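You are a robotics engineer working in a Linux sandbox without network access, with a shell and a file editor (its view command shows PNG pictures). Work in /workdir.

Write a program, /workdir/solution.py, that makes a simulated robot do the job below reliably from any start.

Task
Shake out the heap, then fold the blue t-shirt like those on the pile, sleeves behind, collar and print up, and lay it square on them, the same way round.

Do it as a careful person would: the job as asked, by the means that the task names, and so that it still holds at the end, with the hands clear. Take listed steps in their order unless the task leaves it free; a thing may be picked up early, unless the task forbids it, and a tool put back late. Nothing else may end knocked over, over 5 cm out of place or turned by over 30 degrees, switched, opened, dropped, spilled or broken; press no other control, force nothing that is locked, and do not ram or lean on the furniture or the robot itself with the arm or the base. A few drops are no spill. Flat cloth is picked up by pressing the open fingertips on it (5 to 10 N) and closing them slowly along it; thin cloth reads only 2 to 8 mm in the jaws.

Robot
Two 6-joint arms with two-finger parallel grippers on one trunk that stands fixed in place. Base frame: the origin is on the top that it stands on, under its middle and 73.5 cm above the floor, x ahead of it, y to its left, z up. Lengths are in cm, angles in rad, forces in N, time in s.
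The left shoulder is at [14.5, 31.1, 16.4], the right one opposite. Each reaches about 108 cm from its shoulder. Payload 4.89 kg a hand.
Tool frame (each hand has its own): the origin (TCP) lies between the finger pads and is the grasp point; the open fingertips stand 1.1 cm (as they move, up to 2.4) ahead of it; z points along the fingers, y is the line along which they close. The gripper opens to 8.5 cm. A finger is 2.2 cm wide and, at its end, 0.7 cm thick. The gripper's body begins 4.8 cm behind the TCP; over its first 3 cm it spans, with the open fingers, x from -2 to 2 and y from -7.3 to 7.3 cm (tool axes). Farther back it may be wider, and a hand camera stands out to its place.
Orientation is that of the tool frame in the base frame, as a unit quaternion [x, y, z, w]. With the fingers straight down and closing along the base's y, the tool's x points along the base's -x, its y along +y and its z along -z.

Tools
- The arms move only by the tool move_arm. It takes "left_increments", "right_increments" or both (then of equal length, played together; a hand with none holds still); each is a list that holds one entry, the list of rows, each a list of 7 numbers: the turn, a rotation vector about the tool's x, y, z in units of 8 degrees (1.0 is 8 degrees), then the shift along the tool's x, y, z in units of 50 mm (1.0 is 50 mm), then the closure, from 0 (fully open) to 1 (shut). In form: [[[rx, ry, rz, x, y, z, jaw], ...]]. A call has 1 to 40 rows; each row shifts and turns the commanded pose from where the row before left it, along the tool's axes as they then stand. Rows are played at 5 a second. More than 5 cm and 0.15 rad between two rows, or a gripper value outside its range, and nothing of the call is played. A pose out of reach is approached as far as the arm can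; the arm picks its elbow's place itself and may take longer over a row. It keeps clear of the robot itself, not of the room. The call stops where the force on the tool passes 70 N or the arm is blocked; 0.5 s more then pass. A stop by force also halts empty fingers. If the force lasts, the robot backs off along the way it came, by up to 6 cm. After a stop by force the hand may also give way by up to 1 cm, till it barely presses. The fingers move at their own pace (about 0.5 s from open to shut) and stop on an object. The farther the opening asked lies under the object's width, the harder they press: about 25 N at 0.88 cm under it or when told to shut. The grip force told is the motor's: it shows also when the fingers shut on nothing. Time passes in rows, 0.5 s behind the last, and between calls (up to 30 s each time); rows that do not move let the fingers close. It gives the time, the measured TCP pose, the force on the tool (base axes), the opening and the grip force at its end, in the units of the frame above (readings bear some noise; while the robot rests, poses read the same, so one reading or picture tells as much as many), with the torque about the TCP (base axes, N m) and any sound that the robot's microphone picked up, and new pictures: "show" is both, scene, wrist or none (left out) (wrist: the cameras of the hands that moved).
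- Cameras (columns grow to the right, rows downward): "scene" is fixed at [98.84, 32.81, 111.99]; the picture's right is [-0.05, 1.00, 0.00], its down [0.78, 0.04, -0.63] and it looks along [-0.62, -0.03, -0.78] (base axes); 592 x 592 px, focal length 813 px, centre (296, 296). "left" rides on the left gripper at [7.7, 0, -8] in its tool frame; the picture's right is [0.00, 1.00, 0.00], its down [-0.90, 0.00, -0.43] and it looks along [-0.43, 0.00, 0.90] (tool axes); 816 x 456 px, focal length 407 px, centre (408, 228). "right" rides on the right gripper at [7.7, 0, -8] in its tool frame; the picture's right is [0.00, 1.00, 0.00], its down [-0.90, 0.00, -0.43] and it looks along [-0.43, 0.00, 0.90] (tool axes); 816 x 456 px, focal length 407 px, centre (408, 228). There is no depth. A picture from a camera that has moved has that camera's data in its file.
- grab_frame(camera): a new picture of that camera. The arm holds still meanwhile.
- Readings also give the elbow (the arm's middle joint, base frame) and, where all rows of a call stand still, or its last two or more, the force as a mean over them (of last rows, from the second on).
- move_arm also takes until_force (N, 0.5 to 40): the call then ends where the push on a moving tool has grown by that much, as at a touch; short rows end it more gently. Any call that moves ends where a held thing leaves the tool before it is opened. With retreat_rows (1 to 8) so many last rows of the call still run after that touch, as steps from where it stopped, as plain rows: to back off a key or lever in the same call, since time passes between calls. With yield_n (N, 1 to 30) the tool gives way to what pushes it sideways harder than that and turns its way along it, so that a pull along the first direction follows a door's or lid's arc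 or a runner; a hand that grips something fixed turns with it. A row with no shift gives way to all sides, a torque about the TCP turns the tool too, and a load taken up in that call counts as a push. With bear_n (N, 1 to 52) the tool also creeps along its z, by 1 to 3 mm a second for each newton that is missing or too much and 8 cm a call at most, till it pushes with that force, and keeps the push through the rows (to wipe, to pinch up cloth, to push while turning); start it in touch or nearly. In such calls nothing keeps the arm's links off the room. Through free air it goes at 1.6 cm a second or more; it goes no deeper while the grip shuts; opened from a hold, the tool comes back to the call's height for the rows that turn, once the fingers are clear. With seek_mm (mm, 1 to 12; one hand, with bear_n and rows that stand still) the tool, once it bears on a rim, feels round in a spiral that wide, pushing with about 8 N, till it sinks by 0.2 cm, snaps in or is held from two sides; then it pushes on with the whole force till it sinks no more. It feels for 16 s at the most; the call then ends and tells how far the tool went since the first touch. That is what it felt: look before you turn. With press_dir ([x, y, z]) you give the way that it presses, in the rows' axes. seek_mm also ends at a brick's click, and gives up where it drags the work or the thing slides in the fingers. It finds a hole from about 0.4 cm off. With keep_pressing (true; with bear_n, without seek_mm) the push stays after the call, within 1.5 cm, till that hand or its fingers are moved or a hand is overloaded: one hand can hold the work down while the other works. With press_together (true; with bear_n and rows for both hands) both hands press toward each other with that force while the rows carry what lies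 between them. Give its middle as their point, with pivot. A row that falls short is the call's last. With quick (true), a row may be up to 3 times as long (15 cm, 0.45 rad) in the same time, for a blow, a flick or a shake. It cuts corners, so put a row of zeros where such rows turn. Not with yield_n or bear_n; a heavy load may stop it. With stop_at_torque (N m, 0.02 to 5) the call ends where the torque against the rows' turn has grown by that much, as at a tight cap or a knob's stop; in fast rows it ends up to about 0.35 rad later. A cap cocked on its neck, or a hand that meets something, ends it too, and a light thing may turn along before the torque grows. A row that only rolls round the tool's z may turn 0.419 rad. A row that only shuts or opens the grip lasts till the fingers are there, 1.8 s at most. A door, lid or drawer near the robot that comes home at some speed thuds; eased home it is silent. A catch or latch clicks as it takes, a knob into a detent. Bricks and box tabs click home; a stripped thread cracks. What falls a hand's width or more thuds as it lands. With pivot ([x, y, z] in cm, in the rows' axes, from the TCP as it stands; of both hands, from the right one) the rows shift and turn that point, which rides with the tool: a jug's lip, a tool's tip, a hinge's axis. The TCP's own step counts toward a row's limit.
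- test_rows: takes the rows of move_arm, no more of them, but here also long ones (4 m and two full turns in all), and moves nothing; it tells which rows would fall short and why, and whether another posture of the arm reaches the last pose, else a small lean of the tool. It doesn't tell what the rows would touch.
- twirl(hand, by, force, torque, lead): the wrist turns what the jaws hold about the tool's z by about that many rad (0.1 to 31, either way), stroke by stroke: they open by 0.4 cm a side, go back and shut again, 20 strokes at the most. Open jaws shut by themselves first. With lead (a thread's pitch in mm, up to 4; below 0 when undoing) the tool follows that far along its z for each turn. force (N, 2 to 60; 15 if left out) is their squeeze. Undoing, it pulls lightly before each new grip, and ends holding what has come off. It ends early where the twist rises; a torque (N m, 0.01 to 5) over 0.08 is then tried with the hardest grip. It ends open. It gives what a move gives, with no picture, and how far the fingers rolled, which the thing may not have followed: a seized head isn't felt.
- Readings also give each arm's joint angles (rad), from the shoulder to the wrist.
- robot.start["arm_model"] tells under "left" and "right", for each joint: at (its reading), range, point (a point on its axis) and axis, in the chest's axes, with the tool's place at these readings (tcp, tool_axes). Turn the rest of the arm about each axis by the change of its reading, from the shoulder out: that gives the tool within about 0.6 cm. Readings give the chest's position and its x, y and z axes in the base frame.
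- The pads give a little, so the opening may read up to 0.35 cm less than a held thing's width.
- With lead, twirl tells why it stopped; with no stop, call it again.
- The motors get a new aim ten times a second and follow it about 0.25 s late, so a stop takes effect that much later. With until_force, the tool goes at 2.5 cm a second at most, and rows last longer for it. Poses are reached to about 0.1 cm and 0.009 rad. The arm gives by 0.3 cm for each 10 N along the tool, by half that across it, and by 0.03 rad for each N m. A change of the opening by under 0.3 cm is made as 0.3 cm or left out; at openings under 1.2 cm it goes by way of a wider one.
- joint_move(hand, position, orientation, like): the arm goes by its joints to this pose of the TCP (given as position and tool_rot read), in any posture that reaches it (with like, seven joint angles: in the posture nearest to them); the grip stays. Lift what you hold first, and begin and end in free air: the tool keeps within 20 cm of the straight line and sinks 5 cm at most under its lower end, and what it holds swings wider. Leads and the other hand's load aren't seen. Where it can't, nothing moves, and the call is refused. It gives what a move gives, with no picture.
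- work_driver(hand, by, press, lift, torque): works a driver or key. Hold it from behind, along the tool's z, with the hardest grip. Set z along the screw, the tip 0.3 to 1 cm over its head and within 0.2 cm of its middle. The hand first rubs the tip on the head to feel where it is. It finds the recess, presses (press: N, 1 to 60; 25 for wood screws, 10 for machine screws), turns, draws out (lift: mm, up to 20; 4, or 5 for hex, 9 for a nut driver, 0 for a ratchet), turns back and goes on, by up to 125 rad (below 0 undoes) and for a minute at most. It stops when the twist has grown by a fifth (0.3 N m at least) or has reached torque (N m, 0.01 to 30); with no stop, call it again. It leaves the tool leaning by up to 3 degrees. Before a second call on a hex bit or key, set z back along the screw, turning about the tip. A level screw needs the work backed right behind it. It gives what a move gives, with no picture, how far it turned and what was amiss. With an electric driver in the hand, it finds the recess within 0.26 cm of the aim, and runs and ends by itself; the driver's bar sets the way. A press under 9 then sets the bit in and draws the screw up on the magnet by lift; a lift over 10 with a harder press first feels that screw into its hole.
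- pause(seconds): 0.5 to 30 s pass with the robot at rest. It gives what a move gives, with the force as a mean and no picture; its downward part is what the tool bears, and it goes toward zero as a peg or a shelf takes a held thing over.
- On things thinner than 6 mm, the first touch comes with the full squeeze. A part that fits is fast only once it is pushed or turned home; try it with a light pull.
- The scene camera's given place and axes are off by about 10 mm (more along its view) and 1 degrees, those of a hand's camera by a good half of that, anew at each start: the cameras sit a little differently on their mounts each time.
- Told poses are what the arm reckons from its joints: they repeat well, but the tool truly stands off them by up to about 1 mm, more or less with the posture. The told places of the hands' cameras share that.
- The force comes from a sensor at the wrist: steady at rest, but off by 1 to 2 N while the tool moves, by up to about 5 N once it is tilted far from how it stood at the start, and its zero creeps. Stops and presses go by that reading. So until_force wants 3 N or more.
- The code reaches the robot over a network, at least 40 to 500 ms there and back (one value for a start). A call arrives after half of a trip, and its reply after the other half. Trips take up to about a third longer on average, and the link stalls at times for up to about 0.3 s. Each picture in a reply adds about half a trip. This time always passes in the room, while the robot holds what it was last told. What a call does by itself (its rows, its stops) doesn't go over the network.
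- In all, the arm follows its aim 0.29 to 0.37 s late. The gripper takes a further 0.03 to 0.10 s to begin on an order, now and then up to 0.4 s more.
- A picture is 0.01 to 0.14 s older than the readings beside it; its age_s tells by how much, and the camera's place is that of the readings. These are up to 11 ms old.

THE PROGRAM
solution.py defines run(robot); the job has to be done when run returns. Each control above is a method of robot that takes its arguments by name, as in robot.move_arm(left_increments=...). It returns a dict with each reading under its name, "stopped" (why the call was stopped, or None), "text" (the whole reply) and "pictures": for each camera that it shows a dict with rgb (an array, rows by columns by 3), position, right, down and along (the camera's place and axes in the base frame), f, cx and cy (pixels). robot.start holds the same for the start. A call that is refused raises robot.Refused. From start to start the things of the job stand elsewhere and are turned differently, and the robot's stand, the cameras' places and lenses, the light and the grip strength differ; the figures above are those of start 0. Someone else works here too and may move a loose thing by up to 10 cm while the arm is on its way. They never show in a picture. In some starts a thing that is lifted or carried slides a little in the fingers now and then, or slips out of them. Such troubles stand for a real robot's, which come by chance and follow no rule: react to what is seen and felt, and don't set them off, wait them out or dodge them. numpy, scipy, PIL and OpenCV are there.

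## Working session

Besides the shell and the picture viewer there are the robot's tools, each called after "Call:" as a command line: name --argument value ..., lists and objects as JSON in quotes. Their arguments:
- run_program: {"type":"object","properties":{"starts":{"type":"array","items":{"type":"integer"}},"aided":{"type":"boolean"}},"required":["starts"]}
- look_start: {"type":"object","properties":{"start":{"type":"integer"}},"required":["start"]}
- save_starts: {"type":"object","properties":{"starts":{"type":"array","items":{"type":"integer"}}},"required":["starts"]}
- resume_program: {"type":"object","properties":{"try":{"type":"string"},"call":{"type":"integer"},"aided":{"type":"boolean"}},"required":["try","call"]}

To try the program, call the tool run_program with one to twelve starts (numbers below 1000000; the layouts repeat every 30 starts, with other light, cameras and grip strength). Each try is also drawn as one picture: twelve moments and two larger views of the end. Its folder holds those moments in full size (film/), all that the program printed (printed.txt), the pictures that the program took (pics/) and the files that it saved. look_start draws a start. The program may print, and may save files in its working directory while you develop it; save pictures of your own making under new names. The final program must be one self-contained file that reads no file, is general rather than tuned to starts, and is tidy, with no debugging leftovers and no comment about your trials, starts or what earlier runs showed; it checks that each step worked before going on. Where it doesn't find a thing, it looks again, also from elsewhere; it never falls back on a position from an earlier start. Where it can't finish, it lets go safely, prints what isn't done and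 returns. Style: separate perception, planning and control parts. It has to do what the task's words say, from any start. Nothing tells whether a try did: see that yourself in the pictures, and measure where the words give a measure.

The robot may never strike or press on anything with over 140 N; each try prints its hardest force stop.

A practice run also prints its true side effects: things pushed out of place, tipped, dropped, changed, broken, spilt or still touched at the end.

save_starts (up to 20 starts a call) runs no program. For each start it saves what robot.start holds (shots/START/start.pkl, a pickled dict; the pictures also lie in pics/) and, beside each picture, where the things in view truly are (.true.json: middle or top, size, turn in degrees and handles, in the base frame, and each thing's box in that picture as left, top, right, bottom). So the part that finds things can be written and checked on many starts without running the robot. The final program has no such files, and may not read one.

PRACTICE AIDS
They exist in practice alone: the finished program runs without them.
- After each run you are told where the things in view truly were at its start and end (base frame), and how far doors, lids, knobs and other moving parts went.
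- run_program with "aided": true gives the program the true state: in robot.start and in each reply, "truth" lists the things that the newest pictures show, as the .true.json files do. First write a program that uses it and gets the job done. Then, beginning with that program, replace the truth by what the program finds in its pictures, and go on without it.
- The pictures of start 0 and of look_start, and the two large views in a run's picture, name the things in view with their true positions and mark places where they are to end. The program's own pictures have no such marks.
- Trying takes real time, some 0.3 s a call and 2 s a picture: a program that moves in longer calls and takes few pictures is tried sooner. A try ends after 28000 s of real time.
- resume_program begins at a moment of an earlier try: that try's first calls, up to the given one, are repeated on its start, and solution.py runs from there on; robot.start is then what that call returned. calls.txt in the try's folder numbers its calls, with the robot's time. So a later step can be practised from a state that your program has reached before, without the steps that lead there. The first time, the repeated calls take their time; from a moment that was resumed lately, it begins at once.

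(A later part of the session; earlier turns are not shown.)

```bash
cd /workdir && cat dev/p3_plan.py dev/p4_ctl.py
```

```text
# ======================================================================================
# Planning: where to hold the shirt and how to lay it down
# ======================================================================================

WIDE_SPAN = 41.0                     # hands that get farther apart than this hold opposite ends
FOLD_GRIP = 5.0                      # an opening that gathers all layers of the halved shirt


@dataclass
class Hold:
    """A pinch for each hand, and the stations that the cloth then goes through."""
    left: np.ndarray
    right: np.ndarray
    stations: list
    opening: float = 3.0
    slack: float = 0.0
    span: float = None               # how far apart the hands will be, if not as they pinch
    cost: float = 0.0

    def is_like(self, hold):
        return np.linalg.norm(self.left - hold.left) + np.linalg.norm(self.right - hold.right) < 4


@dataclass
class Lane:
    """The free stretch of table left of the pile, where the shirt is laid out."""
    y: float
    front: float
    beside_pile: float

    @staticmethod
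    def beside(pile, room):
        free = max(pile.frame.origin[1] + 15, -12)
        return Lane(min(free + 21, 27), min(room.front, 53), free)

    def outward(self, shift, depth, start, end, spare):
        """Stations that let cloth of that depth hang free, then lay it from x = start to x = end."""
        middle, inner, outer = (np.array([x, self.y + shift]) for x in (36.0, start, end))
        return [Station(middle, depth + spare + 5), Station(inner, depth + spare + 1),
                Station(inner, depth), Station(outer, 1.0)]

    def spreading(self, span):
        """Cloth held by opposite ends hangs less deep than otherwise."""
        depth, start = (33, 17) if span > WIDE_SPAN else (39, 13)
        return self.outward(0, depth, start, self.front - 3, 0)

    def flattening(self):
        """For the shirt held by its hem, which ends up over the table's edge."""
        return self.outward(-2, SHIRT_LENGTH, 12.5, self.front + 5.5, 3)

    def halving(self):
        """For the shirt held across its middle."""
        return self.outward(-1, SHIRT_LENGTH / 2 + 2, 20, self.front - 4.5, 4)

    def turning(self):
        """Lays the shirt held by its hem crosswise, so that the hands can then change corners."""
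        end = max(self.beside_pile + 6, 8)
        return [Station(np.array([34.0, end + shift]), z, 0.0)
                for shift, z in ((22, SHIRT_LENGTH + 1), (22, 24), (0, 1))]


def either_way(a, b, *details, **more):
    return [Hold(a, b, *details, **more), Hold(b, a, *details, **more)]


def spreading_holds(shirt, lane, down=None, ends=None, keep=None):
    """Holds that open a crumpled shirt further.

    With nothing known, they take the tips farthest apart. If the way down from its collar is known, they take the
    sleeves. If it was just laid down by these ends, what hung lowest is a corner of the shirt: they take that,
    and the end to keep or else the one farther from it.
    """
    tips = shirt.tips()
    pairs = [(-0.5 * np.linalg.norm(a - b), a, b) for a, b in combinations(tips, 2)]
    if down is not None and len(tips):
        pairs.append((-60, *(tips[np.argmax(tips @ (sign * across(down) - 0.3 * down))] for sign in (1, -1))))
    if ends is not None and len(tips):
        depths = np.abs((tips - ends[0]) @ across(unit(ends[1] - ends[0])))
        apex = tips[np.argmax(depths)]
        if depths.max() > 9:
            outward = [unit(end - np.mean(ends, 0)) for end in ends]
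            partners = [tips[np.argmax(tips @ way)] for way in outward]
            pairs += [(-40 - 5 * (k == keep) - 0.1 * np.linalg.norm(apex - tip), apex, tip)
                      for k, tip in enumerate(partners)]
    holds = []
    for cost, a, b in sorted(pairs, key=lambda pair: pair[0]):
        ways = either_way(a, b, lane.spreading(WIDE_SPAN + 5), slack=60 * DEG, span=WIDE_SPAN + 5, cost=2 * cost)
        if np.linalg.norm(a - b) > 14 and len(holds) < 10 and not any(ways[0].is_like(hold) for hold in holds):
            holds += ways
    return holds


def hem_holds(shirt, hem, lane, left_near=None):
    """Holds at the hem's two corners; the left hand takes the one by left_near, if that is given."""
    a, b = hem
    along = unit(b - a)
    a, b = (shirt.nearest(corner + 1.5 * (across(along) + sign * along), 1.4) for corner, sign in ((a, 1), (b, -1)))
    holds = either_way(a, b, lane.flattening(), slack=45 * DEG)
    if left_near is None:
        return holds
    return [min(holds, key=lambda hold: np.linalg.norm(hold.left - left_near))]


def halving_holds(shirt, pile, lane):
    """The hold at both sides of the flat shirt, on the line where the pile's shirts are folded under."""
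    down = pile.half[0] + 0.2
    left, right = (shirt.frame.outer([down, shirt.reach(down, 0, sign * SIDEWAYS) - 1.5 * sign]) for sign in (1, -1))
    return [Hold(left, right, lane.halving(), slack=15 * DEG)]


def zigzag(pile, side, middle, turn):
    """The stations that lay the halved shirt, held along one side's fold line, on the pile.

    The far side touches down first, with its stiff lower end led a little ahead, and the chest is laid back
    over it. The near side is drawn under at the end, by fingers that lean so as to lay their pinch flat.
    """
    half, top = pile.half[1], pile.top + 0.8
    turning_z = top + 2 * half + 2.1 - FOLD_GRIP / 2
    inward = -side * pile.frame.axes[1]
    places = ((3.6, top + 37, 0, 0), (3.6, turning_z + 16, -4, 0), (-2.4 - half, turning_z, -4, 0),
              (half - 0.6, top + 1, 1, 40))
    return [Station(pile.frame.outer([middle, side * sideways]), z, pile.frame.angle + turn + side * skew * DEG,
                    tuple(lean * DEG * inward)) for sideways, z, skew, lean in places]


def stacking_holds(shirt, pile):
    """Holds along either side's fold line of the halved shirt; the soft collar end gathers more, so it is held wider."""
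    holds = []
    for side in (1, -1):
        line = side * pile.half[1]
        collar_end = max(-pile.half[0], shirt.reach(0, line, -DOWN)) + 2.0
        fold_end = shirt.reach(0, line, DOWN) - 1.8
        overhang = shirt.reach(0, 0, DOWN) - pile.half[0]
        middle = (collar_end + fold_end) / 2 - overhang / 2 - 0.4
        ends = [shirt.frame.outer([down, line + side * out]) for down, out in ((collar_end, 0.45), (fold_end, -0.45))]
        lifted = shirt.frame.outer([middle, line - side * 8])
        for left, right, turn in ((*ends, np.pi), (*ends[::-1], 0.0)):
            stations = [Station(lifted, z, shirt.frame.angle + turn) for z in (26, pile.top + 38)]
            holds.append(Hold(left, right, stations + zigzag(pile, side, middle, turn), FOLD_GRIP,
                              cost=0 if side == 1 else 4))
    return holds


def patting_grips(pile, bump):
    """Where the open fingertips press a bump down: from the shirt's middle outward."""
    down, sideways = np.clip(bump, [5.5, 1.5] - pile.half, pile.half - [5.5, 1.5])
    return [Grip(at(pile.frame.outer([down, sideways - np.sign(sideways) * inside]), pile.top),
                 pile.frame.angle + np.pi / 2, 30 * DEG, 6.5) for inside in (2, 0)]


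def just_lifted(poses):
    left, right = (poses[hand].point for hand in HANDS)
    return Station((left + right)[:2] / 2, 5, heading(left - right))


def thinned(path, most):
    return [path[k] for k in np.unique(np.linspace(0, len(path) - 1, most).round().astype(int))]


def choose_hold(planner, now, holds, failed, can_play):
    """The cheapest hold that both hands can take and carry through its stations, and the hands' poses for it.

    Holds like those that failed twice come last.
    """
    ways = []
    for hold in holds:
        line = heading(hold.left - hold.right)
        turn = abs(wrap(hold.stations[-1].angle - line))
        if turn < 135 * DEG:
            grips = {hand: Grip(at(point, 0), line, hold.slack, hold.opening)
                     for hand, point in zip(HANDS, (hold.left, hold.right))}
            doubt = 100 * (sum(hold.is_like(earlier) for earlier in failed) // 2)
            ways += [(cost + hold.cost + 0.3 * turn + doubt, hold, poses) for cost, poses in planner.pinch_poses(grips)]
    for _, hold, poses in sorted(ways, key=lambda way: way[0])[:12]:
        try:
            approach = planner.travel(now, above(poses))
            carry = planner.route(poses, through(poses, [just_lifted(poses), *hold.stations], hold.span),
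                                  hanging=True, **CAREFUL)
        except NoWay:
            continue
        if can_play({hand: thinned(approach[hand], 13) + [poses[hand]] + thinned(carry[hand], 26) for hand in HANDS}):
            return hold, poses
    raise NoWay("no hold for both hands")


def choose_pinch(planner, grips, partners):
    """The hand and pose for the first of these grips that either hand reaches well."""
    ways = []
    for (rank, grip), hand, flip in product(enumerate(grips), HANDS, (0, np.pi)):
        try:
            pose, cost = planner.pinch_pose(hand, grip, flip, partners[other(hand)])
        except NoWay:
            continue
        ways.append((cost + 0.5 * rank, hand, pose))
    if not ways:
        raise NoWay("neither hand reaches the shirt")
    return min(ways, key=lambda way: way[0])[1:]


def trailing(hand, lane):
    """Goals that let the shirt hang from one hand and then trail it out along the lane."""
    y = lane.y if hand == "left" else lane.y - 9
    points = (np.array(point) for point in ((36.0, y, 52), (22.0, y, 42), (lane.front - 3, y, 1.5)))
    return [{hand: Pose(point, neutral_yaw(hand, point), np.zeros(2), 0.0, True)} for point in points]

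# ======================================================================================
# Control: moving the hands
# ======================================================================================

PRESS = 7.0                          # N, for pinching flat cloth
PAT = 4.0                            # N, for smoothing it down


class Hands:
    """Plays planned paths on the robot and keeps track of what the hands do."""

    def __init__(self, robot, planner):
        self.robot, self.planner, self.readings = robot, planner, robot.start
        self.opening = {h: 0.0 if robot.start[f"{h}_width"] < 2 else robot.start[f"{h}_width"] for h in HANDS}

    def tool(self, hand):
        return np.array(self.readings[f"{hand}_position"], float), Rotation.from_quat(self.readings[f"{hand}_tool_rot"])

    def pose(self, hand):
        return Pose.of_tool(hand, *self.tool(hand), self.opening[hand])

    def poses(self):
        return {h: self.pose(h) for h in HANDS}

    def holds(self, hand):
        return self.opening[hand] == 0 and self.readings[f"{hand}_width"] > 0.07

    def rows(self, hand, path):
        place, rotation = self.tool(hand)
        rows = []
        for pose in path:
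            turn = (rotation.inv() * pose.rotation()).as_rotvec() / (8 * DEG)
            shift = rotation.inv().apply(pose.tcp() - place) / 5
            closure = np.clip(1 - pose.opening / FULL_OPENING, 0, 1)
            rows.append([float(v) for v in (*turn, *shift, closure)])
            place, rotation = pose.tcp(), pose.rotation()
        return rows

    def can_play(self, paths):
        """Whether the robot itself finds all rows of these paths within reach."""
        try:
            reply = self.robot.test_rows(**{f"{h}_increments": [self.rows(h, path)] for h, path in paths.items()})
        except self.robot.Refused:
            return True
        return "fall short" not in reply["text"]

    def play(self, paths, rest=0, exact=True, **options):
        """Plays rows of poses; unless the call is meant to end early, it has to arrive."""
        paths = {h: path + path[-1:] * rest for h, path in paths.items()}
        count = len(next(iter(paths.values())))
        for start in range(0, count, 38):
            part = {h: path[start:start + 38] for h, path in paths.items()}
            rows = {h: self.rows(h, path) for h, path in part.items()}
            longest = np.abs([[np.linalg.norm(r[:3]) * 8 * DEG / 0.15, np.linalg.norm(r[3:6])]
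                              for hand_rows in rows.values() for r in hand_rows]).max()
            extra = {"quick": True} if longest > 0.995 else {}
            try:
                self.readings = self.robot.move_arm(**{f"{h}_increments": [r] for h, r in rows.items()},
                                                    **options, **extra)
            except self.robot.Refused as refusal:
                raise NoWay(str(refusal))
            for hand, path in part.items():
                self.opening[hand] = path[-1].opening
            if exact:
                for hand, path in part.items():
                    if np.linalg.norm(self.tool(hand)[0] - path[-1].tcp()) > 1.5:
                        raise Setback(f"the {hand} hand fell short ({self.readings['stopped']})")

    def move(self, *stops, pace=CAREFUL, hanging=False, drape=None, **options):
        self.play(self.planner.route(self.poses(), stops, hanging=hanging, drape=drape, **pace), **options)

    def travel(self, goals):
        self.play(self.planner.travel(self.poses(), goals))

    def untwist(self, hand):
        """Brings a wrist that stands the other way round into the usual posture."""
        if self.readings[f"{hand}_joint angles"][5] > 0:
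            return
        pose = resting_pose(hand, self.opening[hand])
        joints = [float(v) for v in postures(hand, [pose])[0][0]]
        try:
            self.readings = self.robot.joint_move(hand=hand, position=[float(v) for v in pose.tcp()],
                                                  orientation=[float(v) for v in pose.rotation().as_quat()],
                                                  like=joints[:2] + [0.0] + joints[2:])
        except self.robot.Refused as refusal:
            raise NoWay(str(refusal))

    def pinch(self, poses):
        """Presses the open fingertips on the cloth and shuts them slowly along it."""
        self.travel(above(poses))
        self.move(above(poses, 0.5), pace=GENTLE, exact=False)
        paths = {h: [replace(self.pose(h), opening=p.opening * share) for share in (1, 1, 0.6, 0.3, 0)]
                 for h, p in poses.items()}
        self.play(paths, rest=5, exact=False, bear_n=PRESS)
        self.play({h: [self.pose(h).shifted(UP * 0.6)] for h in poses}, rest=3, exact=False)
        if not all(self.holds(h) for h in poses):
            raise Setback("a pinch came up empty")

    def pat(self, hand, pose):
        """Brings the open fingertips down toward the pose until they press lightly, and lifts them again."""
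        over = above({hand: pose}, 6.0)
        self.travel(over)
        self.move({hand: pose}, pace=CREEPING, exact=False, until_force=PAT)
        self.move(over)

    def let_go(self, hands=HANDS, opening=2.5):
        """Opens the fingers a little and draws them out along their own line."""
        paths = {}
        for hand in hands:
            pose = replace(self.pose(hand), opening=opening)
            back = -pose.rotation().apply(UP)
            paths[hand] = [pose, pose, pose.shifted(2 * back), pose.shifted(4 * back + UP * 2)]
        self.play(paths, exact=False)

    def carry(self, stations, span=None, **options):
        """Takes the cloth that hangs from both hands through the stations."""
        self.move(*through(self.poses(), stations, span), hanging=True, **options)
        if not all(self.holds(h) for h in HANDS):
            raise Setback("the cloth slipped out of a hand")

    def span(self):
        return float(np.linalg.norm(self.pose("left").point - self.pose("right").point))

    def shake(self, hands):
        beats = [(3, 0, 7), (-3, 0, -5)] * 2 + [(0, 0, 0)]
        self.play({h: [self.pose(h).shifted(np.array(beat)) for beat in beats] for h in hands}, exact=False)
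```

```bash
cd /workdir && cat dev/p5_job.py dev/dbg.py dev/rel.py /tmp/t9.py
```

```text
# ======================================================================================
# The job
# ======================================================================================

MOST_STEPS = 36
MOST_SETBACKS = 10
STEPS_TO_REFOLD = 12
PILE_VIEWS = (((0, 6), -60 * DEG), ((10, 8), 60 * DEG), ((6, 0), 0.0))       # the camera's offset and the hand's yaw


@dataclass
class Laid:
    """How the shirt was last put down: by which step, from which two places, and which of them was a corner."""
    step: str = "nothing"
    ends: np.ndarray = None
    corner: int = None


class Job:
    """Looks at the shirt, does the step that its state calls for, and so on until it lies on the pile."""

    def __init__(self, robot):
        self.robot = robot
        left = robot.start["left_position"][1]
        self.planner = Planner(Room(front=52.0, left=max(54.0, left + 6), back=BACK_LIMIT))
        self.hands = Hands(robot, self.planner)
        self.mount, self.pile, self.laid = np.zeros(6), None, Laid()
        self.failed = []                 # holds tried since the shirt was last lifted

    @property
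    def room(self):
        return self.planner.room

    @property
    def lane(self):
        return Lane.beside(self.pile, self.room)

    def parked(self, hand):
        beyond_pile = self.pile.frame.origin[1] - 18 if self.pile else 0
        y = min(40.0, self.room.left - 25) if hand == "left" else min(-45.0, beyond_pile)
        return Pose(np.array([44.0, y, 46.0]), 0.0, np.zeros(2), 3.0)

    def picture(self, eye, target, yaw=0.0):
        """A picture from the left hand, with the right one out of the way."""
        parked = self.parked("right")
        self.hands.travel({"left": self.planner.viewpoint(eye, target, yaw, parked), "right": parked})
        return self.robot.grab_frame(camera="left")["pictures"]["left"]

    def top_view(self, data, z):
        return TopView(Picture(data, self.mount), z)

    def over_table(self, y):
        return self.picture([self.room.front - 9, y, 62], [self.room.front - 11, y, 0])

    def over_pile(self, aside, yaw):
        middle = self.pile.frame.origin
        return self.picture(at(middle + aside, 42), at(middle, self.pile.top), yaw)

    def survey(self):
        """Finds the table's edges and the pile, and calibrates the left camera on the pile's print."""
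        for hand in HANDS:
            self.hands.untwist(hand)
        for y in (20, 10, 28):
            table = self.over_table(y)
            room = find_room(self.top_view(table, 0))
            if room:
                self.planner.room = room
                break
        else:
            raise Setback("the table's edges were not found")
        for y in (-8, -30, 15, -50):
            pictures = [self.picture([44, 6, 58], [36, y, 0])]
            self.pile = find_pile(self.top_view(pictures[0], 4.0))
            if self.pile is None:
                continue
            pictures += [self.over_pile(*place) for place in PILE_VIEWS]
            fit = calibrate(pictures, self.pile)
            if fit and fit[2] < 0.1:
                self.mount = fit[0]
                self.pile = find_pile(self.top_view(pictures[-1], fit[1]))
                if self.pile:
                    self.planner.room = find_room(self.top_view(table, 0)) or room
                    return
        raise Setback("the pile was not found")

    def check_pile(self):
        """Finds the pile's print again, in case the pile was moved; tells whether it shows."""
        for place in PILE_VIEWS[::-1]:
            view = self.top_view(self.over_pile(*place), self.pile.top)
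            match = match_print(self.pile.marks, view.marks(view.cloth() & self.pile.covers(CELLS, 11)))
            if match is not None and len(match.pairs) >= 6 and match.misfit < 0.2:
                self.pile = replace(self.pile, frame=match.frame)
                return True
        return False

    def look(self):
        """The shirt, seen from over the lane or elsewhere; a small heap is seen again from right above."""
        for shift in (0, 16, -16):
            shirt = find_shirt(self.top_view(self.over_table(self.lane.y + shift), 0.6), self.pile, self.room)
            if shirt is None:
                continue
            size = np.ptp(shirt.points, axis=0)
            if size.max() < 30 or shirt.cut.sum() > 3 * SCALE ** 2:
                height = np.clip(1.1 * size.max() + 14, 42, 62)
                data = self.picture(at(shirt.centre + [0.15 * height, 0], height), at(shirt.centre + [4, 0], 0))
                shirt = find_shirt(self.top_view(data, 0.6), self.pile, self.room) or shirt
            return shirt
        return None

    def take(self, holds):
        """Pinches the best of the holds and lifts the shirt to its first station."""
        hold, poses = choose_hold(self.planner, self.hands.poses(), holds, self.failed, self.hands.can_play)
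        self.failed.append(hold)
        self.hands.pinch(poses)
        self.laid, span = Laid(), self.hands.span()
        self.hands.carry([just_lifted(self.hands.poses()), hold.stations[0]], span)
        self.failed.clear()
        return hold, span

    def put_down(self, step, stations, span, corner=None, pace=CAREFUL):
        self.hands.carry(stations, span, pace=pace)
        self.laid = Laid(step, np.array([self.hands.pose(hand).point[:2] for hand in HANDS]), corner)
        self.hands.let_go()

    def shake_out(self, shirt):
        """Takes the shirt by two tips, pulls it taut, shakes it and spreads it out."""
        ends = self.laid.ends if self.laid.step == "shaken out" else None
        outward = direction(0) if self.laid.step in ("laid flat", "halved") else None
        down = shirt.frame.axes[0] if shirt.frame else outward
        hold, _ = self.take(spreading_holds(shirt, self.lane, down, ends, self.laid.corner))
        corner = None
        if ends is not None:
            corner = int(np.argmax([np.linalg.norm(ends - point, axis=1).min() for point in (hold.left, hold.right)]))
        self.hands.carry(hold.stations[:1], 1.2 * SHIRT_LENGTH, exact=False, until_force=3)
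        span = self.hands.span() - 1
        stations = self.lane.spreading(span)
        self.hands.carry(stations[:1], span)
        self.hands.shake(HANDS)
        self.put_down("shaken out", stations[1:], span, corner)

    def lay_flat(self, shirt, hem):
        """Shakes the shirt by its hem and lays it face up; if it would lie face down, lays it to change hands."""
        turned, face_down = self.laid.step == "turned", self.laid.step == "laid flat" and not len(shirt.marks)
        hold, span = self.take(hem_holds(shirt, hem, self.lane, self.laid.ends[1] if turned else None))
        self.hands.shake(HANDS)
        scene = Picture(self.robot.grab_frame(camera="scene")["pictures"]["scene"])
        if face_down or shows_print(scene, *(self.hands.pose(hand).point for hand in HANDS)):
            self.put_down("turned", self.lane.turning(), span)
        else:
            self.put_down("laid flat", hold.stations[1:], span + 0.7)

    def fold_in_half(self, shirt):
        """Lifts the flat shirt across its middle and lays it down with its lower half underneath."""
        hold, span = self.take(halving_holds(shirt, self.pile, self.lane))
        self.put_down("halved", hold.stations[1:], span + 0.5)

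    def fold_onto_pile(self, shirt):
        """Folds both sides and sleeves behind while it lays the halved shirt on the pile."""
        hold, span = self.take(stacking_holds(shirt, self.pile))
        self.hands.carry(hold.stations[1:3], span + 1, rest=10)
        self.hands.carry(hold.stations[3:5], span + 1, rest=2, pace=GENTLE, drape=self.pile.frame.axes[1])
        self.put_down("stacked", hold.stations[5:], span + 1, pace=GENTLE)

    def one_hand(self, grips):
        """The hand and pose for one of these grips; the other hand gets out of the way."""
        hand, pose = choose_pinch(self.planner, grips, {hand: self.parked(hand) for hand in HANDS})
        self.hands.travel({other(hand): self.parked(other(hand))})
        return hand, pose

    def inspect(self):
        """Where the shirt on the pile stands up, and what is wrong with it."""
        pictures = [Picture(self.over_pile(*place), self.mount) for place in PILE_VIEWS]
        relief = Relief(pictures, self.pile)
        return relief.bumps(), fault_on_pile(TopView(pictures[-1], self.pile.top + 1.8), relief, self.pile)

    def smooth_down(self):
        """Pats the shirt on the pile where it stands up; tells what is then wrong with it, or None."""
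        bumps, fault = self.inspect()
        for bump in bumps:
            for grip in patting_grips(self.pile, bump):
                with suppress(Setback):
                    self.hands.pat(*self.one_hand([grip]))
        return self.inspect()[1] if bumps else fault

    def trail_out(self, hand):
        """Shakes the shirt that hangs from one hand, and trails it out along the lane."""
        self.hands.travel({other(hand): self.parked(other(hand))})
        stops = trailing(hand, self.lane)
        pose = self.hands.pose(hand)
        self.hands.move({hand: pose.shifted(UP * max(30 - pose.point[2], 0), free=True)}, stops[0])
        self.hands.shake([hand])
        self.hands.move(*stops[1:])
        self.hands.let_go([hand])
        self.laid = Laid("trailed out")

    def fetch(self, points, z=0.0):
        """Picks the shirt up with one hand at one of these points and brings it into the lane."""
        hand, pose = self.one_hand([Grip(at(point, z), 0.0, 90 * DEG) for point in points])
        self.hands.pinch({hand: pose})
        self.trail_out(hand)

    def recover(self):
        """Empties the hands after a setback; a shirt that hangs from one is laid down first."""
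        hand = next((hand for hand in HANDS if self.hands.holds(hand) and self.hands.pose(hand).point[2] > 9), None)
        if hand:
            self.hands.let_go([other(hand)])
            with suppress(Setback):
                return self.trail_out(hand)
            with suppress(Setback):
                pose = self.hands.pose(hand)
                self.hands.move({hand: pose.shifted(UP * (HOVER - pose.point[2]), free=True)})
        busy = [hand for hand, pose in self.hands.poses().items() if pose.opening == 0 or pose.point[2] < APPROACH]
        if busy:
            self.hands.let_go(busy)

    def take_off_pile(self):
        """Brings the shirt back from the pile into the lane."""
        places = ((0, 0), (4, 0), (-4, 0), (0, 4), (0, -4))
        self.fetch([self.pile.frame.outer(place) for place in places], self.pile.top + 1)

    def step(self):
        """Does what the shirt's state calls for."""
        last = self.laid.step
        if last == "stacked":
            return self.take_off_pile()
        pile_shows, shirt = self.check_pile(), self.look()
        if shirt is None and pile_shows:
            raise Setback("the shirt was not found")
        if shirt is None:
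            return self.take_off_pile()
        hem = find_hem(shirt, self.room, last not in ("laid flat", "halved"), self.laid.ends if last == "turned" else None)
        try:
            if last == "halved" and pile_shows and lies_halved(shirt, self.pile):
                self.fold_onto_pile(shirt)
            elif last == "laid flat" and lies_flat(shirt, self.pile):
                self.fold_in_half(shirt)
            elif hem:
                self.lay_flat(shirt, hem)
            else:
                self.shake_out(shirt)
        except NoWay:
            if any(self.hands.holds(hand) for hand in HANDS):
                raise
            self.fetch(sorted(shirt.tips(), key=lambda tip: -np.linalg.norm(tip - shirt.centre)))

    def work(self):
        self.survey()
        setbacks = 0
        for steps_left in reversed(range(MOST_STEPS)):
            try:
                self.step()
            except Setback as setback:
                self.recover()
                setbacks += 1
                if setbacks == MOST_SETBACKS:
                    raise
                print(f"setback: {setback}")
                continue
            print(f"shirt {self.laid.step}")
            if self.laid.step == "stacked":
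                fault = self.smooth_down()
                if fault is None:
                    return
                if steps_left < STEPS_TO_REFOLD:
                    raise Setback(f"the shirt is on the pile, but {fault}")
                print(f"{fault}: folding it again")
        raise Setback("the shirt is not folded on the pile")


def run(robot):
    job = Job(robot)
    try:
        job.work()
    except Setback as setback:
        print(f"Not done: {setback}.")


# ---------------- dev only ----------------
import time, pickle
T0 = time.time(); LOG = []; DRY = False
def log(*a):
    LOG.append(' '.join(str(x) for x in a)); open('log.txt', 'w').write('\n'.join(LOG) + '\n')
class Spy:
    def __init__(s, robot): s.r = robot; s.start = robot.start; s.Refused = robot.Refused; s.n = 0; s.last = robot.start
    def __getattr__(s, name):
        def call(**kw):
            s.n += 1
            try: r = getattr(s.r, name)(**kw)
            except s.Refused as e:
                log(f'#{s.n} {name} REFUSED {e}'); raise
            s.last = r
            n = max([len(v[0]) for k, v in kw.items() if k.endswith('increments')] or [0])
            t = f"#{s.n} {name} {n} {[k if k != 'camera' else kw[k] for k in kw if not k.endswith('increments')]} t={r.get('time_s')} wall={time.time()-T0:.0f}"
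            for h in HANDS:
                if h + '_position' in r: t += f" | {np.round(r[h+'_position'],1).tolist()} F{r[h+'_wrist_force']} w{r[h+'_width']} g{r[h+'_finger_force']}"
            if name == 'test_rows': t = f"#{s.n} test {r['text'][:130]}"; r = dict(r)
            if r['stopped']: t += ' STOP ' + r['stopped'][:110]
            for k in r:
                if 'out of reach' in k: t += f' SHORT {k[:5]}: {r[k]}'
            for x in r.get('truth') or []:
                if x['name'] == 'blue t-shirt' and name == 'grab_frame': t += f"\n      own {x['own_corners']} neck {x['neck']} open {x['lies_open']} top {x['top_z']}"
            log(t)
            return r
        return call
SEEN = []
def _wrap(name, after):
    f = globals()[name]
    def g(*a, **k):
        r = f(*a, **k); after(r, *a, **k); return r
    globals()[name] = g
def _px(p): return (int((p[1]-CORNER[1])*SCALE), int((p[0]-CORNER[0])*SCALE))
def _save():
    if not DRY: cv2.imwrite(f'see{len(SEEN):02d}.png', SEEN[-1][0][50:330, SEEN[-1][1]-160:SEEN[-1][1]+160, ::-1])
def _hem(r, shirt, *a):
    m = np.ascontiguousarray(np.clip(shirt.view.rgb*(170/np.median(shirt.view.rgb[shirt.mask][:, 2])), 0, 255).astype(np.uint8))
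    m[grown(shirt.mask, 0.2) & ~shirt.mask] = (255, 255, 255)
    if r: cv2.line(m, _px(r[0]), _px(r[1]), (255, 0, 255), 1)
    SEEN.append((m, int(np.clip(_px(shirt.centre)[0], 160, 620)))); _save()
    log('SEE', len(SEEN), 'area', round(shirt.area), 'hem', r and np.round(r, 1).tolist(), 'frame', shirt.frame and (shirt.frame.origin.round(1).tolist(), round(shirt.frame.angle/DEG, 1)))
_wrap('find_hem', _hem)
def _hold(r, *a):
    log('HOLD', {h: (x.point[:2].round(1).tolist(), round(x.yaw/DEG), (x.lean/DEG).round().tolist()) for h, x in r[1].items()})
    for h, x in r[1].items():
        d = direction(x.yaw+np.pi/2)*x.opening/2; cv2.line(SEEN[-1][0], _px(x.point[:2]-d), _px(x.point[:2]+d), (255, 0, 0) if h == 'left' else (0, 255, 0), 2)
    _save()
_wrap('choose_hold', _hold)
_wrap('calibrate', lambda r, *a: log('CAL', r))
_wrap('shows_print', lambda r, *a: log('PRINT', r))
_wrap('lies_flat', lambda r, *a: log('FLAT', r))
_wrap('fault_on_pile', lambda r, *a: log('FAULT', r))
_wrap('lies_halved', lambda r, *a: log('HALVED', r))
_inspect = Job.inspect; NI = []
def inspect(job):
    P = []; op = job.over_pile
    job.over_pile = lambda *a: (P.append(op(*a)), P[-1])[1]
    try: r = _inspect(job)
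    finally: del job.over_pile
    c = job.pile.frame.origin; P.append(job.picture(at(c+[20, 24], 24), at(c, 4), 0.6))
    if not DRY:
        pickle.dump(P, open(f'x_s{len(NI)}.pkl', 'wb'))
        pickle.dump(dict(mount=job.mount, origin=job.pile.frame.origin, angle=job.pile.frame.angle, half=job.pile.half, top=job.pile.top, marks=job.pile.marks), open('state.pkl', 'wb'))
    log('INSPECT', len(NI), np.round(r[0], 1).tolist(), r[1]); NI.append(r); return r
Job.inspect = inspect
_wrap('match_print', lambda r, *a: r and log('MATCH', len(r.pairs), round(r.misfit, 2), r.frame.origin.round(1), round(r.frame.angle/DEG, 1)))
def finale(job):
    if DRY or job.pile is None: return
    pickle.dump(dict(mount=job.mount, origin=job.pile.frame.origin, angle=job.pile.frame.angle, half=job.pile.half, top=job.pile.top, marks=job.pile.marks), open('state.pkl', 'wb'))
    job.over_pile(*PILE_VIEWS[-1]); c = job.pile.frame.origin
    job.picture(at(c+[20, 24], 24), at(c, 4), 0.6)
def run(robot):
    job = Job(Spy(robot))
    try:
        try: job.work()
        except Setback as e: print('Not done:', e)
        log('ROOM', job.room)
    except Exception as e:
        import traceback; log(traceback.format_exc()); print('CRASH', traceback.format_exc()[-500:])
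#!/usr/bin/env python3
"""rel.py run tags starts: top view, relief and oblique view"""
import sys,os,pickle; sys.path.insert(0,'/workdir/dev')
from looks import *
from fin2 import runs,pileview
def relief0(pics,pile,zs):
    G=np.stack(np.mgrid[-16*10:16*10,-15*10:15*10],-1)/10; P=pile.frame.outer(G); sc=[]
    for z in zs:
        T=[]
        for p in pics:
            g=np.log(p.redrawn(np.dstack([P,np.full(P.shape[:2],z)]))[0].sum(-1)+20)
            g=cv2.GaussianBlur(g,(0,0),0.8)-cv2.GaussianBlur(g,(0,0),4)
            T.append(g/np.sqrt(cv2.GaussianBlur(g*g,(0,0),4)+1e-5))
        sc.append(cv2.GaussianBlur(sum(a*b for a,b in combinations(T,2))/3,(0,0),5))
    sc=np.array(sc); return zs[sc.argmax(0)],sc.max(0)
if __name__=='__main__':
  run,tags=sys.argv[1],sys.argv[2].split(','); ims=[]
  for d in runs(run,sys.argv[3:]):
    mount,pile=state(d); col=[]
    for t in tags:
        P=pickle.load(open(f'{d}/x_{t[:2]}.pkl','rb')); pics=[Picture(x,mount) for x in P[:3]]
        if 't' in t[2:]:
            m=pileview(pics[2],pile,6.0); cv2.putText(m,d[-2:]+t[:2],(4,16),0,0.6,(0,0,0),3);cv2.putText(m,d[-2:]+t[:2],(4,16),0,0.6,(255,255,255),1); col.append(m)
        if 'r' in t[2:]:
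            h,s=relief0(pics,pile,np.arange(-1,11,0.25)); m=np.ascontiguousarray(cv2.applyColorMap(np.clip((h-2)*32,0,255).astype('u1'),cv2.COLORMAP_TURBO)[...,::-1])
            cv2.rectangle(m,(round((15-9.45)*10),round((16-11.85)*10)),(round((15+9.45)*10),round((16+11.05)*10)),(255,255,255),1); col.append(m)
        if 'o' in t[2:]:
            o=P[3]['rgb'][110:350,228:588].astype('f4'); o=np.clip(o*170/np.median(o[90:130,140:220,2]),0,255).astype('u1'); col.append(cv2.resize(o,(300,200),interpolation=cv2.INTER_AREA))
    ims.append(np.vstack(col))
  sheet(ims,6)
import sys; sys.path.insert(0,'/workdir/dev')
from looks import *
from fin2 import runs
for d in runs(sys.argv[1],[]):
    if not os.path.exists(d+'/x_s1.pkl'): continue
    mount,pile=state(d); out=d[-2:]
    for t in sys.argv[2].split(','):
        P=pickle.load(open(f'{d}/x_{t}.pkl','rb')); v=TopView(Picture(P[2],mount),6.8); mask=max(pieces(opened(v.cloth(),0.4),100),key=lambda p:pile.covers(CELLS[p],0).sum())
        m=match_print(pile.marks,v.marks(mask)); v=TopView(Picture(P[2],mount),5.8); mask=max(pieces(opened(v.cloth(),0.4),100),key=lambda p:pile.covers(CELLS[p],0).sum()); b=Blob(mask); F=pile.frame
        far=[F.inner(b.edge(F.outer([u,0]),-F.axes[1]))[1] for u in (-7,0,7)]; near=[F.inner(b.edge(F.outer([u,0]),F.axes[1]))[1] for u in (-7,0,7)]
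        bot=[F.inner(b.edge(F.outer([0,u]),F.axes[0]))[0] for u in (-6,0,6)]
        out+=f" | {t} print {F.inner(m.frame.origin).round(1)} {wrap(m.frame.angle-F.angle)/DEG:.1f} far {np.round(far,1)} near {np.round(near,1)} bot {np.round(bot,1)}"
    print(out)
```

Call:
run_program --starts '[60,61,62,63,64,65,66,67,68,74,80,87]'

```text
start 60: the program ran to its end; ended at 260 s after 113 calls; force stops 0; side effects: none; picture: runs/025_start60/film.png
truly, at the start (base frame, cm): blue t-shirt middle [25.3, 23.1, 3.0], its own corners (two of the hem, then the upper outer ends) [[24.5, 30.2, 0.2], [25.1, 24.7, 0.1], [15.1, 19.5, 0.1], [32.8, 29.1, 0.1]], the middle of its top edge [22.6, 14.5, 0.4], 20% lying open; folded blue t-shirt middle [29.4, -18.4, 3.7], turned 68.0 degrees; folded blue t-shirt middle [28.5, -18.8, 1.6], turned 66.0 degrees; small grey board middle [28.7, -18.7, 0.3], turned 67.0 degrees
truly, at the end (base frame, cm): blue t-shirt middle [30.6, -19.2, 5.7], its own corners (two of the hem, then the upper outer ends) [[22.3, -16.5, 4.9], [23.3, -12.2, 4.9], [26.4, -20.7, 5.6], [30.5, -18.9, 4.9]], the middle of its top edge [20.7, -15.1, 5.5], 31% lying open; folded blue t-shirt middle [29.4, -18.4, 3.7], turned 68.0 degrees; folded blue t-shirt middle [28.5, -18.8, 1.6], turned 66.0 degrees; small grey board middle [28.7, -18.7, 0.3], turned 67.0 degrees
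shirt shaken out
shirt turned
shirt laid flat
shirt halved
shirt stacked

start 61: the program ran to its end; ended at 227 s after 105 calls; force stops 0; side effects: none; picture: runs/025_start61/film.png
truly, at the start (base frame, cm): blue t-shirt middle [25.3, 23.1, 3.0], its own corners (two of the hem, then the upper outer ends) [[24.5, 30.2, 0.2], [25.1, 24.7, 0.1], [15.1, 19.5, 0.1], [32.8, 29.1, 0.1]], the middle of its top edge [22.6, 14.5, 0.4], 20% lying open; folded blue t-shirt middle [34.3, -25.3, 3.7], turned 78.0 degrees
truly, at the end (base frame, cm): blue t-shirt middle [35.6, -26.0, 5.8], its own corners (two of the hem, then the upper outer ends) [[28.2, -25.7, 4.9], [27.2, -19.9, 4.9], [31.2, -28.3, 6.2], [34.2, -25.0, 4.8]], the middle of its top edge [24.8, -23.0, 5.4], 31% lying open; folded blue t-shirt middle [34.3, -25.3, 3.7], turned 78.0 degrees; folded blue t-shirt middle [33.3, -25.1, 1.6], turned 75.0 degrees; small grey board middle [33.7, -25.6, 0.3], turned 76.0 degrees
shirt shaken out
shirt turned
shirt laid flat
shirt halved
shirt stacked

start 62: the program ran to its end; ended at 244 s after 105 calls; force stops 0; side effects: none; picture: runs/025_start62/film.png
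truly, at the start (base frame, cm): blue t-shirt middle [22.7, 24.9, 3.0], its own corners (two of the hem, then the upper outer ends) [[23.5, 17.8, 0.2], [22.9, 23.3, 0.1], [32.9, 28.5, 0.1], [15.2, 18.9, 0.1]], the middle of its top edge [25.4, 33.5, 0.4], 20% lying open; folded blue t-shirt middle [28.5, -9.3, 3.7], turned 81.0 degrees; folded blue t-shirt middle [27.5, -9.0, 1.6], turned 78.0 degrees; small grey board middle [27.9, -9.6, 0.3], turned 80.0 degrees
truly, at the end (base frame, cm): blue t-shirt middle [29.6, -9.5, 5.8], its own corners (two of the hem, then the upper outer ends) [[21.4, -10.7, 4.9], [20.4, -5.9, 4.9], [27.2, -11.1, 6.2], [27.4, -8.0, 4.9]], the middle of its top edge [18.7, -6.3, 5.0], 31% lying open; folded blue t-shirt middle [28.5, -9.3, 3.7], turned 81.0 degrees; folded blue t-shirt middle [27.5, -9.0, 1.6], turned 78.0 degrees; small grey board middle [27.9, -9.6, 0.3], turned 80.0 degrees
shirt shaken out
shirt turned
shirt laid flat
shirt halved
shirt stacked

start 63: the program ran to its end; ended at 197 s after 91 calls; force stops 0; side effects: none; picture: runs/025_start63/film.png
truly, at the start (base frame, cm): blue t-shirt middle [25.3, 23.1, 3.0], its own corners (two of the hem, then the upper outer ends) [[24.5, 30.2, 0.2], [25.1, 24.7, 0.1], [15.1, 19.5, 0.1], [32.8, 29.1, 0.1]], the middle of its top edge [22.6, 14.5, 0.4], 20% lying open; folded blue t-shirt middle [30.6, -7.6, 3.7], turned 95.0 degrees; folded blue t-shirt middle [29.4, -8.3, 1.6], turned 92.0 degrees; small grey board middle [30.1, -8.1, 0.3], turned 94.0 degrees
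truly, at the end (base frame, cm): blue t-shirt middle [31.8, -7.6, 5.8], its own corners (two of the hem, then the upper outer ends) [[24.4, -10.6, 4.9], [20.9, -4.4, 4.9], [29.6, -10.6, 5.6], [30.7, -6.2, 4.9]], the middle of its top edge [20.3, -7.3, 5.0], 31% lying open; folded blue t-shirt middle [30.6, -7.6, 3.7], turned 95.0 degrees; folded blue t-shirt middle [29.3, -8.3, 1.6], turned 92.0 degrees; small grey board middle [30.1, -8.1, 0.3], turned 94.0 degrees
shirt shaken out
shirt turned
shirt laid flat
shirt halved
shirt stacked

start 64: the program ran to its end; ended at 254 s after 105 calls; force stops 0; side effects: none; picture: runs/025_start64/film.png
truly, at the start (base frame, cm): blue t-shirt middle [25.3, 23.1, 3.0], its own corners (two of the hem, then the upper outer ends) [[24.5, 30.2, 0.2], [25.1, 24.7, 0.1], [15.1, 19.5, 0.1], [32.8, 29.1, 0.1]], the middle of its top edge [22.6, 14.5, 0.4], 20% lying open; folded blue t-shirt middle [28.8, -14.2, 3.7], turned 105.0 degrees; folded blue t-shirt middle [27.8, -15.4, 1.6], turned 103.0 degrees; small grey board middle [28.4, -14.8, 0.3], turned 104.0 degrees
truly, at the end (base frame, cm): blue t-shirt middle [30.1, -14.0, 5.9], its own corners (two of the hem, then the upper outer ends) [[21.8, -18.4, 5.1], [18.7, -12.8, 4.9], [28.3, -18.6, 5.7], [27.9, -13.4, 4.8]], the middle of its top edge [19.2, -15.8, 5.3], 30% lying open; folded blue t-shirt middle [28.8, -14.2, 3.7], turned 105.0 degrees; folded blue t-shirt middle [27.8, -15.4, 1.6], turned 103.0 degrees; small grey board middle [28.4, -14.7, 0.3], turned 104.0 degrees
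shirt shaken out
shirt turned
shirt laid flat
shirt halved
shirt stacked

start 65: the program ran to its end; ended at 225 s after 105 calls; force stops 0; side effects: none; picture: runs/025_start65/film.png
truly, at the start (base frame, cm): blue t-shirt middle [25.3, 23.1, 3.0], its own corners (two of the hem, then the upper outer ends) [[24.5, 30.2, 0.2], [25.1, 24.7, 0.1], [15.1, 19.5, 0.1], [32.8, 29.1, 0.1]], the middle of its top edge [22.6, 14.5, 0.4], 20% lying open; folded blue t-shirt middle [31.8, -22.2, 3.7], turned 106.0 degrees; small grey board middle [31.5, -22.8, 0.3], turned 105.0 degrees
truly, at the end (base frame, cm): blue t-shirt middle [32.7, -22.2, 5.8], its own corners (two of the hem, then the upper outer ends) [[25.1, -27.1, 4.9], [23.7, -19.2, 5.8], [30.9, -26.4, 5.7], [31.1, -22.6, 4.8]], the middle of its top edge [21.4, -24.3, 5.1], 31% lying open; folded blue t-shirt middle [31.8, -22.2, 3.7], turned 106.0 degrees; folded blue t-shirt middle [30.9, -23.4, 1.6], turned 103.0 degrees; small grey board middle [31.5, -22.8, 0.3], turned 105.0 degrees
shirt shaken out
shirt turned
shirt laid flat
shirt halved
shirt stacked

start 66: the program ran to its end; ended at 562 s after 242 calls; force stops 0; side effects: none; picture: runs/025_start66/film.png
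truly, at the start (base frame, cm): blue t-shirt middle [25.3, 23.1, 3.0], its own corners (two of the hem, then the upper outer ends) [[24.5, 30.2, 0.2], [25.1, 24.7, 0.1], [15.1, 19.5, 0.1], [32.8, 29.1, 0.1]], the middle of its top edge [22.6, 14.5, 0.4], 20% lying open; folded blue t-shirt middle [33.6, -15.8, 3.7], turned 93.0 degrees; folded blue t-shirt middle [32.4, -16.4, 1.6], turned 90.0 degrees; small grey board middle [33.1, -16.3, 0.3], turned 92.0 degrees
truly, at the end (base frame, cm): blue t-shirt middle [34.6, -16.0, 5.7], its own corners (two of the hem, then the upper outer ends) [[26.8, -18.5, 4.9], [24.0, -13.8, 4.9], [31.9, -20.2, 5.7], [33.0, -14.6, 5.0]], the middle of its top edge [23.4, -15.7, 5.2], 30% lying open; folded blue t-shirt middle [33.5, -15.7, 3.7], turned 93.0 degrees; folded blue t-shirt middle [32.4, -16.3, 1.6], turned 90.0 degrees; small grey board middle [33.1, -16.3, 0.3], turned 92.0 degrees
shirt shaken out
shirt turned
shirt laid flat
shirt halved
shirt stacked
it sticks out: folding it again
shirt trailed out
shirt shaken out
shirt shaken out
shirt shaken out
shirt turned
shirt laid flat
shirt halved
shirt stacked

start 67: the program ran to its end; ended at 219 s after 89 calls; force stops 0; side effects: none; picture: runs/025_start67/film.png
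truly, at the start (base frame, cm): blue t-shirt middle [22.7, 24.9, 3.0], its own corners (two of the hem, then the upper outer ends) [[23.5, 17.8, 0.2], [22.9, 23.3, 0.1], [32.9, 28.5, 0.1], [15.2, 18.9, 0.1]], the middle of its top edge [25.4, 33.5, 0.4], 20% lying open; folded blue t-shirt middle [31.6, -25.7, 3.7], turned 76.0 degrees; folded blue t-shirt middle [30.7, -25.7, 1.6], turned 73.0 degrees; small grey board middle [31.0, -26.0, 0.3], turned 75.0 degrees
truly, at the end (base frame, cm): blue t-shirt middle [33.1, -26.2, 5.8], its own corners (two of the hem, then the upper outer ends) [[25.5, -27.0, 4.9], [23.8, -19.1, 4.9], [30.0, -27.5, 5.8], [32.4, -25.0, 4.9]], the middle of its top edge [21.7, -22.2, 4.9], 32% lying open; folded blue t-shirt middle [31.6, -25.7, 3.7], turned 76.0 degrees; folded blue t-shirt middle [30.7, -25.6, 1.6], turned 74.0 degrees; small grey board middle [31.0, -26.0, 0.3], turned 75.0 degrees
shirt shaken out
shirt turned
shirt laid flat
shirt halved
shirt stacked

start 68: the program ran to its end; ended at 248 s after 123 calls; force stops 1, the hardest at 70 N; side effects: none; picture: runs/025_start68/film.png
truly, at the start (base frame, cm): blue t-shirt middle [22.7, 24.9, 3.0], its own corners (two of the hem, then the upper outer ends) [[23.5, 17.8, 0.2], [22.9, 23.3, 0.1], [32.9, 28.5, 0.1], [15.2, 18.9, 0.1]], the middle of its top edge [25.4, 33.5, 0.4], 20% lying open; folded blue t-shirt middle [30.8, -24.3, 3.7], turned 78.0 degrees; folded blue t-shirt middle [29.8, -24.1, 1.6], turned 75.0 degrees; small grey board middle [30.2, -24.6, 0.3], turned 77.0 degrees
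truly, at the end (base frame, cm): blue t-shirt middle [31.4, -24.4, 5.8], its own corners (two of the hem, then the upper outer ends) [[23.9, -25.3, 4.9], [25.9, -16.7, 5.2], [27.6, -26.1, 6.1], [30.0, -24.9, 4.9]], the middle of its top edge [20.8, -21.4, 5.1], 32% lying open; folded blue t-shirt middle [30.8, -24.3, 3.7], turned 78.0 degrees; folded blue t-shirt middle [29.8, -24.1, 1.6], turned 76.0 degrees; small grey board middle [30.2, -24.6, 0.3], turned 77.0 degrees
shirt shaken out
shirt turned
shirt laid flat
shirt halved
shirt stacked

start 74: the program ran to its end; ended at 224 s after 105 calls; force stops 0; side effects: none; picture: runs/025_start74/film.png
truly, at the start (base frame, cm): blue t-shirt middle [22.7, 24.9, 3.0], its own corners (two of the hem, then the upper outer ends) [[23.5, 17.8, 0.2], [22.9, 23.3, 0.1], [32.9, 28.5, 0.1], [15.2, 18.9, 0.1]], the middle of its top edge [25.4, 33.5, 0.4], 20% lying open
truly, at the end (base frame, cm): blue t-shirt middle [31.4, -22.6, 5.8], its own corners (two of the hem, then the upper outer ends) [[23.2, -25.8, 4.9], [20.3, -20.7, 4.9], [30.0, -26.5, 5.7], [29.2, -21.9, 4.8]], the middle of its top edge [20.2, -23.3, 5.0], 30% lying open; folded blue t-shirt middle [30.4, -22.5, 3.7], turned 100.0 degrees; folded blue t-shirt middle [29.3, -23.7, 1.6], turned 98.0 degrees; small grey board middle [30.0, -23.1, 0.3], turned 99.0 degrees
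shirt shaken out
shirt turned
shirt laid flat
shirt halved
shirt stacked

start 80: the program ran to its end; ended at 527 s after 225 calls; force stops 0; side effects: none; picture: runs/025_start80/film.png
truly, at the start (base frame, cm): blue t-shirt middle [30.3, 3.1, 3.0], its own corners (two of the hem, then the upper outer ends) [[29.5, 10.2, 0.2], [30.1, 4.7, 0.1], [20.1, -0.5, 0.1], [37.8, 9.1, 0.1]], the middle of its top edge [27.6, -5.5, 0.4], 20% lying open
truly, at the end (base frame, cm): blue t-shirt middle [36.0, -46.8, 5.7], its own corners (two of the hem, then the upper outer ends) [[28.6, -45.7, 4.9], [29.5, -38.0, 5.8], [31.9, -47.5, 5.8], [37.0, -45.9, 4.9]], the middle of its top edge [25.3, -43.6, 5.1], 32% lying open; folded blue t-shirt middle [34.5, -46.5, 3.7], turned 75.0 degrees; folded blue t-shirt middle [33.6, -46.7, 1.6], turned 73.0 degrees; small grey board middle [33.9, -47.1, 0.3], turned 74.0 degrees
shirt shaken out
shirt turned
shirt laid flat
shirt halved
shirt stacked
it sticks out: folding it again
shirt trailed out
shirt shaken out
shirt laid flat
shirt shaken out
shirt laid flat
shirt halved
shirt stacked

start 87: the program ran to its end; ended at 198 s after 99 calls; force stops 0; side effects: none; picture: runs/025_start87/film.png
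truly, at the start (base frame, cm): blue t-shirt middle [27.7, 4.9, 3.0], its own corners (two of the hem, then the upper outer ends) [[28.5, -2.2, 0.2], [27.9, 3.3, 0.1], [37.9, 8.5, 0.1], [20.2, -1.1, 0.1]], the middle of its top edge [30.4, 13.5, 0.4], 20% lying open
truly, at the end (base frame, cm): blue t-shirt middle [36.3, -40.8, 5.7], its own corners (two of the hem, then the upper outer ends) [[30.9, -44.5, 4.9], [24.7, -42.1, 5.1], [34.9, -44.9, 5.6], [36.9, -40.4, 4.9]], the middle of its top edge [26.0, -46.1, 5.2], 31% lying open; folded blue t-shirt middle [35.0, -41.3, 3.7], turned 120.0 degrees; folded blue t-shirt middle [34.4, -41.8, 1.6], turned 117.0 degrees; small grey board middle [34.8, -41.9, 0.3], turned 119.0 degrees
shirt shaken out
shirt laid flat
shirt halved
shirt stacked
```

```bash
cd /workdir && grep -h INSPECT runs/025_start*/log.txt | head -50; for d in runs/025_start*; do echo $d $(grep -c INSPECT $d/log.txt) $(ls $d | grep x_s | tr '\n' ' ') $(grep 'own' $d/log.txt | tail -1 | sed 's/.*top/top/'); done; grep -n STOP runs/025_start68/log.txt | cut -c1-330 | head
```

```text
INSPECT 0 [[-0.3, -7.1], [7.9, -7.1]] None
INSPECT 1 [[-2.7, -7.1]] None
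INSPECT 0 [[-1.6, -7.0]] None
INSPECT 1 [[7.6, -6.4]] None
INSPECT 0 [[8.0, -7.0]] None
INSPECT 1 [] None
INSPECT 0 [] None
INSPECT 0 [[3.6, -6.9]] None
INSPECT 1 [] None
INSPECT 0 [[2.6, -7.0]] None
INSPECT 1 [] None
INSPECT 0 [[-1.3, -6.9]] it sticks out
INSPECT 1 [] it sticks out
INSPECT 2 [[-1.9, -6.9]] None
INSPECT 3 [] None
INSPECT 0 [] None
INSPECT 0 [[-3.6, -7.0], [4.6, -7.0], [-2.4, -1.8]] None
INSPECT 1 [[-5.2, -7.0], [-2.2, -1.8]] None
INSPECT 0 [[8.2, -7.0]] it bulges
INSPECT 1 [] None
INSPECT 0 [[-1.7, -7.2]] it sticks out
INSPECT 1 [] it sticks out
INSPECT 2 [[7.7, -7.4]] None
INSPECT 3 [] None
INSPECT 0 [[-2.3, -6.5], [5.9, -7.1]] None
INSPECT 1 [] None
runs/025_start60 2 x_s0.pkl x_s1.pkl
runs/025_start61 2 x_s0.pkl x_s1.pkl
runs/025_start62 2 x_s0.pkl x_s1.pkl
runs/025_start63 1 x_s0.pkl
runs/025_start64 2 x_s0.pkl x_s1.pkl
runs/025_start65 2 x_s0.pkl x_s1.pkl
runs/025_start66 4 x_s0.pkl x_s1.pkl x_s2.pkl x_s3.pkl
runs/025_start67 1 x_s0.pkl
runs/025_start68 2 x_s0.pkl x_s1.pkl
runs/025_start74 2 x_s0.pkl x_s1.pkl
runs/025_start80 4 x_s0.pkl x_s1.pkl x_s2.pkl x_s3.pkl
runs/025_start87 2 x_s0.pkl x_s1.pkl
29:#20 move_arm 10 ['bear_n'] t=25.6 wall=78 | [14.8, 16.3, 2.7] F[1.3, 0.8, 2.0] w0.39 g20.7 | [33.0, 29.3, 2.7] F[-0.5, -0.2, 2.1] w0.27 g14.9 STOP stopped in row 5 (left hand): the force on the tool passed its limit at 70 N (the readings are from after the 
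32:#23 move_arm 4 ['until_force'] t=40.3 wall=271 | [36.0, 36.6, 40.3] F[-0.1, -2.7, -1.0] w0.24 g30.6 | [36.0, -13.1, 40.2] F[-0.2, 2.3, -0.3] w0.24 g13.9 STOP stopped in row 4 (right hand): the force on the tool changed by as much as was asked; the commanded pose now l
124:#94 move_arm 13 ['until_force'] t=196.0 wall=1771 | [44.2, 39.8, 48.5] F[0.4, -0.2, -0.1] w3.0 g0.1 | [26.6, -27.6, 7.6] F[-2.0, -0.2, 0.9] w6.51 g0.2 STOP stopped in row 13 (right hand): the force on the tool changed by as much as was asked; the commanded pose now 
128:#98 move_arm 13 ['until_force'] t=202.8 wall=1818 | [44.0, 40.0, 48.3] F[0.4, -0.5, 0.0] w3.0 g0.0 | [26.3, -29.6, 7.6] F[-1.8, 0.0, 0.2] w6.51 g0.2 STOP stopped in row 13 (right hand): the force on the tool changed by as much as was asked; the commanded pose now 
132:#102 move_arm 13 ['until_force'] t=212.8 wall=1869 | [34.5, -30.2, 7.4] F[0.1, 0.3, 2.7] w6.51 g0.7 | [44.1, -44.8, 48.4] F[-0.1, 0.4, -0.5] w3.0 g0.1 STOP stopped in row 13 (left hand): the force on the tool changed by as much as was asked; the commanded pose now l
140:#110 move_arm 13 ['until_force'] t=228.9 wall=1944 | [43.8, 39.8, 48.6] F[0.4, -0.2, -0.3] w3.0 g0.1 | [28.7, -23.6, 7.3] F[-0.5, 0.6, 2.6] w6.51 g0.3 STOP stopped in row 13 (right hand): the force on the tool changed by as much as was asked; the commanded pose now 
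144:#114 move_arm 13 ['until_force'] t=235.7 wall=1974 | [44.0, 40.0, 48.3] F[0.3, -0.8, -0.7] w3.0 g0.1 | [28.4, -25.1, 7.4] F[-1.3, -0.2, 2.1] w6.51 g0.2 STOP stopped in row 13 (right hand): the force on the tool changed by as much as was asked; the commanded pose now 
```

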